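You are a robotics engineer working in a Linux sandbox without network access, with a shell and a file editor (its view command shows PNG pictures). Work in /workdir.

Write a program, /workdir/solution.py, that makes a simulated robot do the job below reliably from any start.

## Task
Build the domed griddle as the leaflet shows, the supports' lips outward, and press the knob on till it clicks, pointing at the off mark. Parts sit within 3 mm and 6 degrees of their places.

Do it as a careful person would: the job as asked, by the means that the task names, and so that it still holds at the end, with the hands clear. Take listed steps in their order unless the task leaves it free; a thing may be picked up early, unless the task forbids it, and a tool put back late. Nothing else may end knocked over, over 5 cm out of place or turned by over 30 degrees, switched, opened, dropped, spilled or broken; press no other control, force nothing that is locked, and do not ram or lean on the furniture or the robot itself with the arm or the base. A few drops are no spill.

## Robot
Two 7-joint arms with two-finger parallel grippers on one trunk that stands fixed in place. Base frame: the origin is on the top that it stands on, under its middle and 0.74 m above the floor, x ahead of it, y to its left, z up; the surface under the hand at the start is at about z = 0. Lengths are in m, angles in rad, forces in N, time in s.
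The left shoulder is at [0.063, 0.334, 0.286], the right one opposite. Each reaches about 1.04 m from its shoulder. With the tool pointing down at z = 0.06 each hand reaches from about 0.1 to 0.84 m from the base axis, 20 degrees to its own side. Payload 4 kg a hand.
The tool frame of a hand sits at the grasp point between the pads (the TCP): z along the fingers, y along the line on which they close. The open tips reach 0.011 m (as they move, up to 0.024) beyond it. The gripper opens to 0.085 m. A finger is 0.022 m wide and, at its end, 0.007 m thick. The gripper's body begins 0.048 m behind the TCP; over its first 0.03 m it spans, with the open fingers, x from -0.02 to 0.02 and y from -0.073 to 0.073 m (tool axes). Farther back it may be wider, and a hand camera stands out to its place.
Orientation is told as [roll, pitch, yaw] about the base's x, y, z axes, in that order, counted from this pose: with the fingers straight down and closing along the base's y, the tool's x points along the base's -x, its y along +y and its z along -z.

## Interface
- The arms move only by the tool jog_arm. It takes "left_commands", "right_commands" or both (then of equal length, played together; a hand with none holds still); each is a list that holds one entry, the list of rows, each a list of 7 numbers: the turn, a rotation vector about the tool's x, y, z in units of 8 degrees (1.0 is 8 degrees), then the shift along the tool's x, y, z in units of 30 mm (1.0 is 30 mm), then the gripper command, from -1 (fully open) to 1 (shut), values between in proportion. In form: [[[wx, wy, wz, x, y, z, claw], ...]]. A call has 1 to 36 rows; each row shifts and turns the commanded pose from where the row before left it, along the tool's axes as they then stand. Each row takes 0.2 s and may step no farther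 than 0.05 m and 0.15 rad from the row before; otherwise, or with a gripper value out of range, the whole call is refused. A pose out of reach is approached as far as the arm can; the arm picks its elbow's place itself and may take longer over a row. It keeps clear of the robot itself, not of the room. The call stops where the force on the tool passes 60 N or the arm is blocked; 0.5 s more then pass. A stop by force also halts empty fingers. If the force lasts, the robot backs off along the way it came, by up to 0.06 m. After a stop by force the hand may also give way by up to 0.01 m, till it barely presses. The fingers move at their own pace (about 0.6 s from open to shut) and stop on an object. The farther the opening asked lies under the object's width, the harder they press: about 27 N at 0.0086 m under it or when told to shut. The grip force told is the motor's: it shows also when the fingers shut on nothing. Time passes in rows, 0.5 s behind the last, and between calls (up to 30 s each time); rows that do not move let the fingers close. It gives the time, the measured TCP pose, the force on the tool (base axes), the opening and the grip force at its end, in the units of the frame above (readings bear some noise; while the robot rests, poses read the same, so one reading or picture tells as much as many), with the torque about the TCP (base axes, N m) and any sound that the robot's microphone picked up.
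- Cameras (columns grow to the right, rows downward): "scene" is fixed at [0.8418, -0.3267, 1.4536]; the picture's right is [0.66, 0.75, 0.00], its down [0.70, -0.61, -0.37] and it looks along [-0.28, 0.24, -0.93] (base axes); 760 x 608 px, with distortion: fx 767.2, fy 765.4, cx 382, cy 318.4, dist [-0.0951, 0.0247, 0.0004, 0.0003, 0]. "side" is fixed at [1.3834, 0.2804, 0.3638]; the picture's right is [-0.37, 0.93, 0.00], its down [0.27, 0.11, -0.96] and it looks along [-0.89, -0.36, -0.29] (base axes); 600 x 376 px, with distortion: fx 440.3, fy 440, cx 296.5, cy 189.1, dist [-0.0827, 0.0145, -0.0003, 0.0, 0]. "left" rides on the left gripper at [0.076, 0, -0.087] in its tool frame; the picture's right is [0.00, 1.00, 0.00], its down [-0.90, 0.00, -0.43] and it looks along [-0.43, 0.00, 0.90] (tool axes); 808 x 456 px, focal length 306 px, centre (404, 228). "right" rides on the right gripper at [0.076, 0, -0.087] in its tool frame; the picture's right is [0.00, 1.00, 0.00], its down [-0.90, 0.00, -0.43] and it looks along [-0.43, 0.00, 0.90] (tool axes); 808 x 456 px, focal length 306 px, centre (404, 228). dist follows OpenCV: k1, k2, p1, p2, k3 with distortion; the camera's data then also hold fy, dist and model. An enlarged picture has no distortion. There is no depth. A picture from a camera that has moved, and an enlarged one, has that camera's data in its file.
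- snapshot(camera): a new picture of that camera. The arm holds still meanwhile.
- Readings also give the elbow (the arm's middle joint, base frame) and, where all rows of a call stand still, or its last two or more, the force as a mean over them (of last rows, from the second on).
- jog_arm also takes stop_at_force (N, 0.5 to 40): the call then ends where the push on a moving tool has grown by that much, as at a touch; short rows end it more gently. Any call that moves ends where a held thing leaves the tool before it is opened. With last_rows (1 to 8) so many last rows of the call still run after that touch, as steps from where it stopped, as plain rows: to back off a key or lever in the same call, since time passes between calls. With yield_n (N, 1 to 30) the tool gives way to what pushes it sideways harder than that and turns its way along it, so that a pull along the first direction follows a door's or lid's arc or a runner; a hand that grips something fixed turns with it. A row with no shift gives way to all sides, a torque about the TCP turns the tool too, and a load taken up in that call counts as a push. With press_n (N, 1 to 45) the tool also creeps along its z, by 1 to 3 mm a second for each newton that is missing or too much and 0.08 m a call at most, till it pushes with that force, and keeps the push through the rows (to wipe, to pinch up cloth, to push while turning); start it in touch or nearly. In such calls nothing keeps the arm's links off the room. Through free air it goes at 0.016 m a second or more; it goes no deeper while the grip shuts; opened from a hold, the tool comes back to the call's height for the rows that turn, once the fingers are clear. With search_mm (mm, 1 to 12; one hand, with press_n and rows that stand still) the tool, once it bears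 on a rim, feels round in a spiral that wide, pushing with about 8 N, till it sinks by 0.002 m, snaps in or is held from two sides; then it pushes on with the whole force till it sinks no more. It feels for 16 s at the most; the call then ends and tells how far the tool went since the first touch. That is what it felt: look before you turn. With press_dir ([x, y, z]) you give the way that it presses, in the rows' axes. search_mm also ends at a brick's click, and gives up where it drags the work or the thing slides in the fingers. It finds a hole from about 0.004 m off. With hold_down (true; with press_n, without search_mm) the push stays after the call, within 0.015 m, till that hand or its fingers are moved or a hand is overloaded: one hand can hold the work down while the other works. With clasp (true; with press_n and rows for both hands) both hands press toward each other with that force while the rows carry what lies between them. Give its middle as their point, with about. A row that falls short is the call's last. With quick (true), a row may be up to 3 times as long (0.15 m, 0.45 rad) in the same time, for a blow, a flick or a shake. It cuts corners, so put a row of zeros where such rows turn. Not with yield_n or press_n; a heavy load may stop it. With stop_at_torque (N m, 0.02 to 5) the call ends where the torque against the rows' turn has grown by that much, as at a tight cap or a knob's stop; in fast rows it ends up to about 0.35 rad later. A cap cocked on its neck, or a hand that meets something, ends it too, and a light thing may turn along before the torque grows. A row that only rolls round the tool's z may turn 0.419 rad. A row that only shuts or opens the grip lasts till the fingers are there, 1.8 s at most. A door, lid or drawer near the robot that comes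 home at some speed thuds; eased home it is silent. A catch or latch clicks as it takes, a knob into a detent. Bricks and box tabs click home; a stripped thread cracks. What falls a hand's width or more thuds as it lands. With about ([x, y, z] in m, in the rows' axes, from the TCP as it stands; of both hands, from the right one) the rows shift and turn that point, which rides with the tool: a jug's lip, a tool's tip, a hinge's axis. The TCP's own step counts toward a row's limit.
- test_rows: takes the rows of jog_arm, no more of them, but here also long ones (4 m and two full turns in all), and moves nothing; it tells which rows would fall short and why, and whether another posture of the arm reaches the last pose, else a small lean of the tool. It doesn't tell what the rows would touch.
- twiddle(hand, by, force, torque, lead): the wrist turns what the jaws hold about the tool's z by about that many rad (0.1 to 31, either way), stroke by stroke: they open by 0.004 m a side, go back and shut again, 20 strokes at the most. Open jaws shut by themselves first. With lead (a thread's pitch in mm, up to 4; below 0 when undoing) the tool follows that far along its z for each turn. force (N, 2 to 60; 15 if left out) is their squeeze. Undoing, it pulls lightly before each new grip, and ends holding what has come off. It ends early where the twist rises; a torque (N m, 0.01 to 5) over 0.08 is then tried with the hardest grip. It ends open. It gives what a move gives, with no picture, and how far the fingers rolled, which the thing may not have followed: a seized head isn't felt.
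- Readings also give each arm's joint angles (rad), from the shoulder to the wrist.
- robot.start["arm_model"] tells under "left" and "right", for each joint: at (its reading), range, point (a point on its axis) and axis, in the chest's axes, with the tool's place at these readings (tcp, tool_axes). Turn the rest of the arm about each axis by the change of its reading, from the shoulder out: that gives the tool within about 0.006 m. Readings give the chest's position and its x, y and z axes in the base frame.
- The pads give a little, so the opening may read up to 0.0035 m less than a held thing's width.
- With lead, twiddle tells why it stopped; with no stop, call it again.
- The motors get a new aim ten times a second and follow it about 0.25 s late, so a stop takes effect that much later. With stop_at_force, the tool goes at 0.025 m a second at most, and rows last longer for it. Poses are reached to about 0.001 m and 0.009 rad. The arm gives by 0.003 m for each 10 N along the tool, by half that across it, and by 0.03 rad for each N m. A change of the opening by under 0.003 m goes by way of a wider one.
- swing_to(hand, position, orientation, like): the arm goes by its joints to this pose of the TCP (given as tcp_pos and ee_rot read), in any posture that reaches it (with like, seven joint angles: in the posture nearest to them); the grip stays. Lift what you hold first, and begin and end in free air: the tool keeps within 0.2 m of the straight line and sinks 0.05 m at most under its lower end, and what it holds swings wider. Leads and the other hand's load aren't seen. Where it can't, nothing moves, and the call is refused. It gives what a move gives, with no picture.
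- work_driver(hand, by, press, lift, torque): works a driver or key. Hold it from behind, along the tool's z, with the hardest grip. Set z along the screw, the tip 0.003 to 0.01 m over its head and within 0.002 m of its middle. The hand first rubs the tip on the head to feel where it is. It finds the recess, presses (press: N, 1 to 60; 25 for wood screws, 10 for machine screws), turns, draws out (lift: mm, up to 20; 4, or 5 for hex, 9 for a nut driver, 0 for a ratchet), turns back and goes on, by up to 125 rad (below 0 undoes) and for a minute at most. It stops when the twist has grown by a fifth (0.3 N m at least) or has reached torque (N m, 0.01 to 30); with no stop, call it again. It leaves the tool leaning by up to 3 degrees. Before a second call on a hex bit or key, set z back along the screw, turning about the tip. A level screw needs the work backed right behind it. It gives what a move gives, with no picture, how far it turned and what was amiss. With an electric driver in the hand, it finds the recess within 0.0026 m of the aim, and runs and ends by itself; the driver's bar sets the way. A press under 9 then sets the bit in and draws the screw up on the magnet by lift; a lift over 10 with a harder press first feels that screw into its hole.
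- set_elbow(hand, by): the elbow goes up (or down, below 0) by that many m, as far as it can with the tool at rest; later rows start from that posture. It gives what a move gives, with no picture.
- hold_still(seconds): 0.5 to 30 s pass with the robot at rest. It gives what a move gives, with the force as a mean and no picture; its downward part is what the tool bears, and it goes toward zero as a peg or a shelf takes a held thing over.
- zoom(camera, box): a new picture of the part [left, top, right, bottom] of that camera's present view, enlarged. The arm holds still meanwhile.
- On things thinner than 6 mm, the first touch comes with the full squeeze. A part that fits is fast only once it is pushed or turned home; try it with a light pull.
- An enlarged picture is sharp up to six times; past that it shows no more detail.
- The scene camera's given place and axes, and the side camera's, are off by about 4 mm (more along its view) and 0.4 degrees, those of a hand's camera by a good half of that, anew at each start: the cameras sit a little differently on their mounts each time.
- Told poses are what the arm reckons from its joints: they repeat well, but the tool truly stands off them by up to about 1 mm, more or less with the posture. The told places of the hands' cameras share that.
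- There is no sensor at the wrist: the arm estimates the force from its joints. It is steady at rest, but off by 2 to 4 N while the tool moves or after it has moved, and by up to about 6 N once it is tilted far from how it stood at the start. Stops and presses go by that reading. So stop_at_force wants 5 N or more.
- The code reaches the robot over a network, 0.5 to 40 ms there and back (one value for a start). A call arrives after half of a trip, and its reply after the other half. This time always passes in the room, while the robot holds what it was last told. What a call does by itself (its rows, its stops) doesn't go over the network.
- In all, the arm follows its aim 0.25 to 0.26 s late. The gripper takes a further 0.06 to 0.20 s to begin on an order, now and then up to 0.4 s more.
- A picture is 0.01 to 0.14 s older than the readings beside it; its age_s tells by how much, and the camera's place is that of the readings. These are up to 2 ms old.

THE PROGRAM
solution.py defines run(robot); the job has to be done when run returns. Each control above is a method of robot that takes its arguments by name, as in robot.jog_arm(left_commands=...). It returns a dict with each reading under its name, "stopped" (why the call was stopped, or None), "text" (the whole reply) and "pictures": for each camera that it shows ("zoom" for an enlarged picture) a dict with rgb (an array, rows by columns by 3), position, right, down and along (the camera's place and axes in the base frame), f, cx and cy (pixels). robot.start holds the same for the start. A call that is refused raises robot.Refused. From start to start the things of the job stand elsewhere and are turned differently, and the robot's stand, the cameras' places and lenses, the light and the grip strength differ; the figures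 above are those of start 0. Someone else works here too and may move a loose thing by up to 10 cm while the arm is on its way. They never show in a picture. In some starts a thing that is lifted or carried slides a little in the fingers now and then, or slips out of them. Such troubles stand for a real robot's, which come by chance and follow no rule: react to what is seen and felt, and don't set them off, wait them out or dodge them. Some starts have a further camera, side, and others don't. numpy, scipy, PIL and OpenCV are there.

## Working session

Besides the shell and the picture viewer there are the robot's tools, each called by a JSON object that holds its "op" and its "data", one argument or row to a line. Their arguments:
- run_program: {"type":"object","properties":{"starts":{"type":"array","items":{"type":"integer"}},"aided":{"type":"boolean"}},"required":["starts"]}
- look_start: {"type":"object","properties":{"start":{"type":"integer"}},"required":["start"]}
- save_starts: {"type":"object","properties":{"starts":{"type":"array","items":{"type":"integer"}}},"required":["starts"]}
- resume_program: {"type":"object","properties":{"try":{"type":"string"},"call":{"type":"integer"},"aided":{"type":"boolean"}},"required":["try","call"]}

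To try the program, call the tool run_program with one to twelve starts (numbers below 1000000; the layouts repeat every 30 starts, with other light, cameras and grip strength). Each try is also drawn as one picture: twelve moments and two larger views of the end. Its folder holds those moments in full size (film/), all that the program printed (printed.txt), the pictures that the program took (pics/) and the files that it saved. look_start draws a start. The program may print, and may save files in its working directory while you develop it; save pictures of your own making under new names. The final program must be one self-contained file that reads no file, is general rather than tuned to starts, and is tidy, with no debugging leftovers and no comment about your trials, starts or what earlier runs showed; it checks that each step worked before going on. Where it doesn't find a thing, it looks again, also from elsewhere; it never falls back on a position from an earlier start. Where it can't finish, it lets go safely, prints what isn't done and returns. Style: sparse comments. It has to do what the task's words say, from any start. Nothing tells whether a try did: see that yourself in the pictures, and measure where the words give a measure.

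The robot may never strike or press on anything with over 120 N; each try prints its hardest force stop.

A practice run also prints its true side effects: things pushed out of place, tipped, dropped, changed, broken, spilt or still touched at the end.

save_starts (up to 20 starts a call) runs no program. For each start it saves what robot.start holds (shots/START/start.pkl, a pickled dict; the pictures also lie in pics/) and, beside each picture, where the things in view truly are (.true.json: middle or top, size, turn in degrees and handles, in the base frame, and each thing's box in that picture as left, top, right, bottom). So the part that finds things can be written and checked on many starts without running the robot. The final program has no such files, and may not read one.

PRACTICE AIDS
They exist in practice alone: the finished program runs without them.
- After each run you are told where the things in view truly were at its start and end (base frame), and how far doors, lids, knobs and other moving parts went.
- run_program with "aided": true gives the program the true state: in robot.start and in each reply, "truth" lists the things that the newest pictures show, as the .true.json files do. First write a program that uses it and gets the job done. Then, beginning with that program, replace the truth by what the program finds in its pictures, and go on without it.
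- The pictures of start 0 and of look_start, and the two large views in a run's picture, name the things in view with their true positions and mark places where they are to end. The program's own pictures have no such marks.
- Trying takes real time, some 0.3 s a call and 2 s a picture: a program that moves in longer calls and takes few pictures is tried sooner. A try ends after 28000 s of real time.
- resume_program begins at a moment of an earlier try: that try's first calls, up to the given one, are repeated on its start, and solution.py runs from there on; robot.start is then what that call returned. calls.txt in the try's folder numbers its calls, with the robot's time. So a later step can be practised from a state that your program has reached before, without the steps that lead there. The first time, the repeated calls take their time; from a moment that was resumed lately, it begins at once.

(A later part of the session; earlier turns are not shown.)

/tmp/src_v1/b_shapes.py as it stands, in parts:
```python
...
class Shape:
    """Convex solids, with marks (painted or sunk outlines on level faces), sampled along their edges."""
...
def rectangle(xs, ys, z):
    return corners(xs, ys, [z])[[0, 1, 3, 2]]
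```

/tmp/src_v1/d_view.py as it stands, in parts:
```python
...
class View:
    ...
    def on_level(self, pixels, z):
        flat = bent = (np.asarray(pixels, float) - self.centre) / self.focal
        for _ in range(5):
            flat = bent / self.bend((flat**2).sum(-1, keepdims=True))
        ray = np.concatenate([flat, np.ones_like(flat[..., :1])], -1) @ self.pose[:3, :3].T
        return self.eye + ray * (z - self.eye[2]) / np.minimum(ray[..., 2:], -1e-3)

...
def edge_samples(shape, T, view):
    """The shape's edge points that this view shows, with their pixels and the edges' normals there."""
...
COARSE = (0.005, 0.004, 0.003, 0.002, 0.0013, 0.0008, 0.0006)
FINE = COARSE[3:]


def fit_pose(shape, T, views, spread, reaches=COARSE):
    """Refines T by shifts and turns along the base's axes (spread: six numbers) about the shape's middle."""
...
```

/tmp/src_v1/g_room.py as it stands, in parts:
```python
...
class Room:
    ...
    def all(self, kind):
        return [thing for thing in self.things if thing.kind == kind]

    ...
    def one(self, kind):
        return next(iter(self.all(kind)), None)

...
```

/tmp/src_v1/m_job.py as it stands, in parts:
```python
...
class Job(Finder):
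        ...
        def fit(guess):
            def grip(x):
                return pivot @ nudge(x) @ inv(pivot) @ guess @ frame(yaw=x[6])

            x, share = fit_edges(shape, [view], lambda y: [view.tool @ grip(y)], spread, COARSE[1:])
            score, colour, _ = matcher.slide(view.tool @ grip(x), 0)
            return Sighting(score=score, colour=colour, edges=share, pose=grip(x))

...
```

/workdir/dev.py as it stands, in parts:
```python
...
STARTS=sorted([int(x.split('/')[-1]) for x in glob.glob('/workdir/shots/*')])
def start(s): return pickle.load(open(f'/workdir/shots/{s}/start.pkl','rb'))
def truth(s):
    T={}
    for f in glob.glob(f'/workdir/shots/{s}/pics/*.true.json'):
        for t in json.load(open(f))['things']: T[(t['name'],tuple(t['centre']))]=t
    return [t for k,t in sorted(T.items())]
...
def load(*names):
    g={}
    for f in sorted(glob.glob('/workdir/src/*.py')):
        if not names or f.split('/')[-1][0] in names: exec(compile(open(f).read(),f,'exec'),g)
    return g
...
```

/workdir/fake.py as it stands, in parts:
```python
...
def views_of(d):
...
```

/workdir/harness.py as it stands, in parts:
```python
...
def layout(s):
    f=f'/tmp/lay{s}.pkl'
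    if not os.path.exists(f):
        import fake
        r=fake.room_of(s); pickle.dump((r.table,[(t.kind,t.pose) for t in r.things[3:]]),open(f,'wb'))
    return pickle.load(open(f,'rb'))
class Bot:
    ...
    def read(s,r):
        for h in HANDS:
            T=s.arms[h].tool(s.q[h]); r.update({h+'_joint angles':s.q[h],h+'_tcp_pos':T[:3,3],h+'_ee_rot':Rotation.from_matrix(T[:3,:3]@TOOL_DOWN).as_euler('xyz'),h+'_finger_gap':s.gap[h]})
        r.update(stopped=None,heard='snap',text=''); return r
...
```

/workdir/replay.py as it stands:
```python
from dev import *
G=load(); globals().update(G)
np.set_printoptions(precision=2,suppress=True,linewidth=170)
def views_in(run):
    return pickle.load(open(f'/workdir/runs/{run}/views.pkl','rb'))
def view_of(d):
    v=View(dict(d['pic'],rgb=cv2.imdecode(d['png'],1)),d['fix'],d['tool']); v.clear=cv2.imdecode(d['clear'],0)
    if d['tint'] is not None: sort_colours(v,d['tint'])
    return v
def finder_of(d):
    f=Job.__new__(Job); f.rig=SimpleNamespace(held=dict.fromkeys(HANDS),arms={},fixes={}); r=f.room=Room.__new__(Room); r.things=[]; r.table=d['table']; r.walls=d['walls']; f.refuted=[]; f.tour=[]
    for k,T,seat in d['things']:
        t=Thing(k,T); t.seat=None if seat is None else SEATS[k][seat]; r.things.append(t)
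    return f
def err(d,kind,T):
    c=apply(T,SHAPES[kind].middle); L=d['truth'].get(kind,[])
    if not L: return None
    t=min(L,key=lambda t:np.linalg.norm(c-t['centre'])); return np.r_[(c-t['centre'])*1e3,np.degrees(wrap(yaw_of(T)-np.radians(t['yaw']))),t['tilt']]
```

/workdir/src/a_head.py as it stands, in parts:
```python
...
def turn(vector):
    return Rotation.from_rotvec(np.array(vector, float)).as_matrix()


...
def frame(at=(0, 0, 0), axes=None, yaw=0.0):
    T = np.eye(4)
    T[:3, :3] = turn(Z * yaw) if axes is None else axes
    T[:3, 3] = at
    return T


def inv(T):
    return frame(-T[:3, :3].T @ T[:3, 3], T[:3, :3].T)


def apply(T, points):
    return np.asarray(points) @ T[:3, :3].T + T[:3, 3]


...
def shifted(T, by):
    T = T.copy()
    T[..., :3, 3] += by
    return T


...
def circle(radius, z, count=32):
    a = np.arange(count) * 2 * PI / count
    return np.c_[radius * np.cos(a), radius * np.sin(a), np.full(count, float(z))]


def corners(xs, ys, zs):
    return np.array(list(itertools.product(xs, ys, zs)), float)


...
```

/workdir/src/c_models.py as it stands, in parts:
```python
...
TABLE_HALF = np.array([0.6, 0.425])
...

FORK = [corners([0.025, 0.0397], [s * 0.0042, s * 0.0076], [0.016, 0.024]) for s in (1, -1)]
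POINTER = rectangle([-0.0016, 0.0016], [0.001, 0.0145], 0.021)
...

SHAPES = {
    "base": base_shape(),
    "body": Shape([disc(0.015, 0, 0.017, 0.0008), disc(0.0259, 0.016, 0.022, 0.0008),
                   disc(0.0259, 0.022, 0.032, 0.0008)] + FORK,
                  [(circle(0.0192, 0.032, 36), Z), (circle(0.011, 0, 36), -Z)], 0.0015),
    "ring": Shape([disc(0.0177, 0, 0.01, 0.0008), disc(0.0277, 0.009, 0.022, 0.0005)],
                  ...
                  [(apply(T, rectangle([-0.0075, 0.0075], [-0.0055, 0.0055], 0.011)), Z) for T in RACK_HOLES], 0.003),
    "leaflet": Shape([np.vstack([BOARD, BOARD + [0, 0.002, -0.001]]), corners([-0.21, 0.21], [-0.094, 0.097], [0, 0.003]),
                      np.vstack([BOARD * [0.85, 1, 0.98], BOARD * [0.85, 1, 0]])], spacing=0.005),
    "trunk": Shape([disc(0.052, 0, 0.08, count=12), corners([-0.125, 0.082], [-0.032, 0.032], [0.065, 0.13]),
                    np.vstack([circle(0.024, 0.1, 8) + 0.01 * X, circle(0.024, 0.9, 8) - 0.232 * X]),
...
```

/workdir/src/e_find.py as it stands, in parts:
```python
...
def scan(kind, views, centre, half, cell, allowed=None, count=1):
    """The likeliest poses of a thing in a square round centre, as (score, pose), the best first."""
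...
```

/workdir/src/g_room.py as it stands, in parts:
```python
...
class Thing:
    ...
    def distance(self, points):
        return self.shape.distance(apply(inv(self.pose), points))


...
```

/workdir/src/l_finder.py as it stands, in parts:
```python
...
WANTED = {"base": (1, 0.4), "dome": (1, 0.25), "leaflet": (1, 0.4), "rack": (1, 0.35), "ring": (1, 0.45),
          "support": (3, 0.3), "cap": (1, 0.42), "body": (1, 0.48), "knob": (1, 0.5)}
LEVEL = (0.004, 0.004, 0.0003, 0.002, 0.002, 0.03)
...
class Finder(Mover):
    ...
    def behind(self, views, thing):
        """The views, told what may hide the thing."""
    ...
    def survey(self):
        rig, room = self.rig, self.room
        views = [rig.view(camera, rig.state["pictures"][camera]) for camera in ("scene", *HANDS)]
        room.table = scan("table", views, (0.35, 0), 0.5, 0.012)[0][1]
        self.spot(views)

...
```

View /workdir/v/a.png

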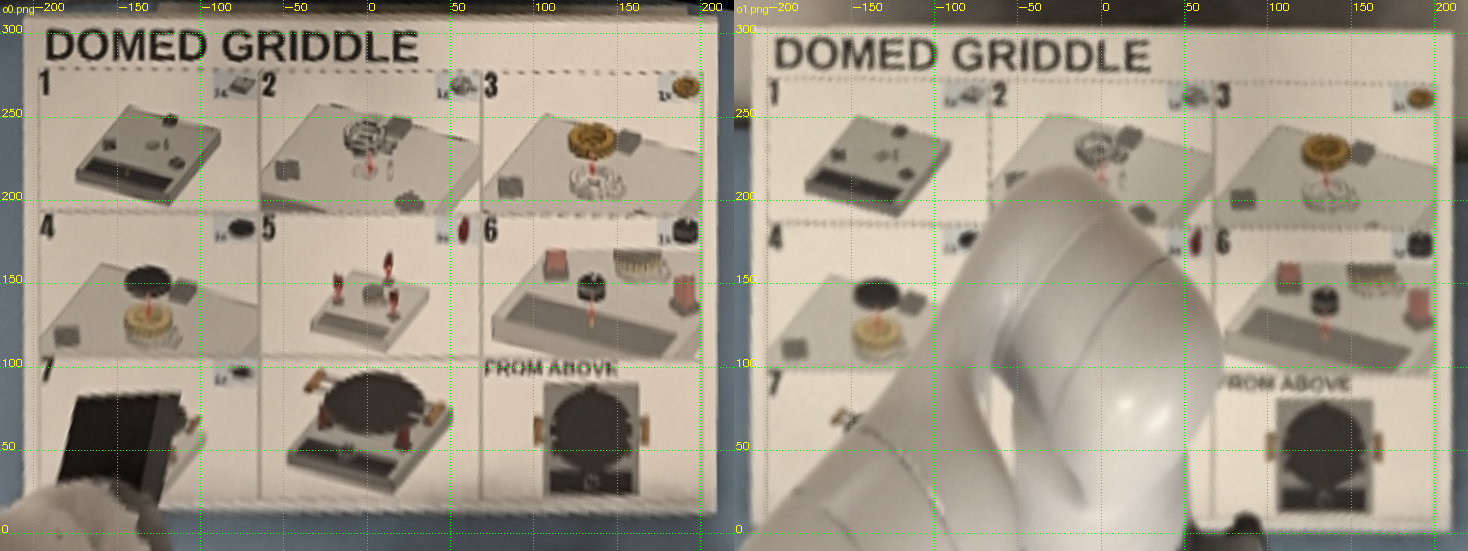

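```bash
cd /workdir && python3 - <<'EOF'
p='src/c_models.py'; s=open(p).read()
a=s.index('    "leaflet": Shape('); b=s.index('    "trunk": Shape(')
s=s[:a]+'    "leaflet": leaflet_shape(),\n'+s[b:]
a=s.index('BOARD = '); b=s.index('\nSHAPES = {')
s=s[:a]+s[b:]
s=s.replace('''FORK = [''','''def leaflet_shape():
    slope = frame((0, -0.0965, 0.003), turn(np.radians(59.8) * X))
    board = apply(slope, corners([-0.21, 0.21], [0, 0.303], [-0.002, 0]))
    strut = apply(slope, rectangle([-0.18, 0.18], [0.01, 0.29], -0.003))
    panels = [rectangle([-0.2015, 0.2015], [0.009, 0.272], 0), rectangle([-0.067, 0.067], [0.009, 0.272], 0),
              rectangle([-0.2015, 0.2015], [0.097, 0.184], 0)]
    return Shape([board, corners([-0.21, 0.21], [-0.092, 0.097], [0, 0.003]), np.vstack([strut, strut * [1, 1, 0]])],
                 [(apply(slope, panel), slope[:3, 2]) for panel in panels], 0.005)


FORK = [''')
open(p,'w').write(s)

p='src/d_view.py'; s=open(p).read()
s=s.replace('''FINE = COARSE[3:]
''','''FINE = COARSE[3:]
ROUGH = (0.012, 0.008, 0.005, 0.003)
''')
s=s.rstrip('\n')+'''


def fit_round(shape, T, views, spread, step):
    """The best of several fits that begin a step off T."""
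    starts = [T] + [shifted(T, by) for by in circle(step, 0, 6)]
    return max((fit_pose(shape, U, views, spread, ROUGH[1:] + FINE) for U in starts), key=lambda fit: fit[1])


'''
open(p,'w').write(s)
EOF
cat > t5.py <<'EOF'
from replay import *
for run in ('017_start12','017_start20','017_start26','017_start5','017_start9'):
    V=views_in(run); o=[]
    for d in V[3:]:
        if not d['wide'] or d['fix'] is None: continue
        f=finder_of(d); L=f.room.one('leaflet'); v=view_of(d); n=len(edge_samples(L.shape,L.pose,v)[0])
        if np.min(L.distance(v.on_level(v.centre,0)))>0.15: continue
        T,sh=fit_round(L.shape,L.pose,f.behind([v],L),(0.004,0.004,0.0003,0.002,0.002,0.015),0.008); e0=err(d,'leaflet',L.pose); e=err(d,'leaflet',T)
        o.append(f"n{n} s{sh:.2f} {e[[0,1,3]].round(1)}")
    print(run,e0[[0,1,3]].round(1),' | '.join(o[:6]))
import fake
E=[]
for s in STARTS:
    V=fake.views_of(start(s)); tb=layout=pickle.load(open(f'/tmp/lay{s}.pkl','rb')); t=one(truth(s),'leaflet'); sc,T=scan('leaflet',V,tb[0][:2,3],0.72,0.006,lambda p,_:(np.abs(apply(inv(tb[0]),p)[...,:2])<TABLE_HALF).all(-1))[0]
    sh=SHAPES['leaflet']; A=fit_pose(sh,T,V,LEVEL,ROUGH)[0]; B,q=fit_round(sh,T,V,LEVEL,0.01)
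    E.append([sc,q]+[np.linalg.norm(U[:2,3]-t['centre'][:2])*1e3 for U in (T,A,B)])
E=np.array(E); print(E.min(0),E.mean(0),E.max(0))
EOF
OMP_NUM_THREADS=1 python3 t5.py
```

```text
017_start12 [ 1.5 -0.1  0.4] n32 s0.96 [ 0.3 -0.1  0.4] | n260 s0.81 [ 1.6 -4.1  0.3] | n200 s0.64 [ 2.3 -5.1  0.4] | n125 s0.92 [-0.3 -0.3  0.5] | n180 s0.74 [ 0.2 -1.3  0. ] | n89 s0.65 [-2.6 -3.   0.2]
017_start20 [ 7.4  7.  -1.1] n104 s0.90 [ 2.  -1.5 -1. ] | n164 s0.92 [ 0.8 -1.3 -1. ] | n154 s0.79 [ 2.2  0.4 -0.7] | n83 s0.87 [ 2.1  0.5 -0.8] | n275 s0.82 [-0.9  0.4 -0.5]
017_start26 [ 0.5  0.1 -0.5] n15 s0.00 [ 0.5  0.1 -0.5] | n463 s0.53 [ 0.2  0.4 -0.2] | n168 s0.70 [ 1.4  1.  -0.3] | n50 s0.89 [ 3.3  7.1 -0.5] | n200 s0.87 [ 0.7 -1.9 -0.4] | n146 s0.88 [ 1.  -0.1 -0.4]
017_start5 [-2.   6.  -0.5] n193 s0.65 [ 1.9 -0.1 -0.1] | n173 s0.89 [ 2.1 -1.  -0.1] | n138 s0.94 [ 1.7 -1.5 -0.3] | n134 s0.96 [ 0.6 -1.  -0.4]
017_start9 [-8.8  1.3  0.4] n248 s0.73 [ 0.9 -1.   0.4] | n245 s0.77 [ 1.2 -1.   0.4] | n247 s0.76 [ 0.9 -0.8  0.4] | n245 s0.82 [ 1.  -0.9  0.4] | n244 s0.83 [ 0.9 -0.9  0.4] | n245 s0.78 [ 1.  -0.9  0.4]
[0.624 0.205 1.    0.621 0.29 ] [ 0.82   0.395 12.007 11.461 11.132] [  0.906   0.52  196.957 196.81  189.489]
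```

```bash
cd /workdir && sed -i '/^ROUGH = (0.012, 0.008, 0.005, 0.003)$/d' src/l_finder.py && cat > t6.py <<'EOF'
from replay import *
from multiprocessing import Pool
def f(s):
    j=Job(SimpleNamespace(start=start(s))); j.survey(); TT=truth(s); o=[]
    for k,(n,_) in WANTED.items():
        L=j.room.all(k)
        if len(L)<n: o.append(f'missing {k}')
        for t in L:
            if k=='rack': continue
            u=min([u for u in TT if u['name'].split()[-1]==k],key=lambda u:np.linalg.norm(t.middle-u['centre'])); e=np.linalg.norm((t.middle-u['centre'])[:2])*1e3
            if e>12: o.append(f'{k} off {e:.0f}')
    return s,o
if __name__=='__main__':
    cv2.setNumThreads(1)
    with Pool(2) as P: print([r for r in P.map(f,STARTS) if r[1]])
EOF
OMP_NUM_THREADS=1 python3 t6.py
```

```text
[(0, ['missing knob']), (3, ['body off 14']), (5, ['support off 13']), (7, ['missing knob']), (9, ['dome off 23', 'support off 14', 'support off 12', 'cap off 12', 'body off 13', 'knob off 16']), (10, ['dome off 13', 'missing body', 'knob off 14']), (14, ['cap off 12', 'body off 12']), (15, ['body off 13']), (17, ['dome off 13', 'support off 14', 'knob off 13']), (18, ['body off 21']), (20, ['body off 17']), (21, ['missing ring', 'body off 13']), (22, ['dome off 13', 'ring off 16', 'body off 15']), (24, ['ring off 12', 'support off 12', 'cap off 12', 'body off 19']), (28, ['dome off 23']), (29, ['body off 14']), (43, ['body off 12'])]
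```

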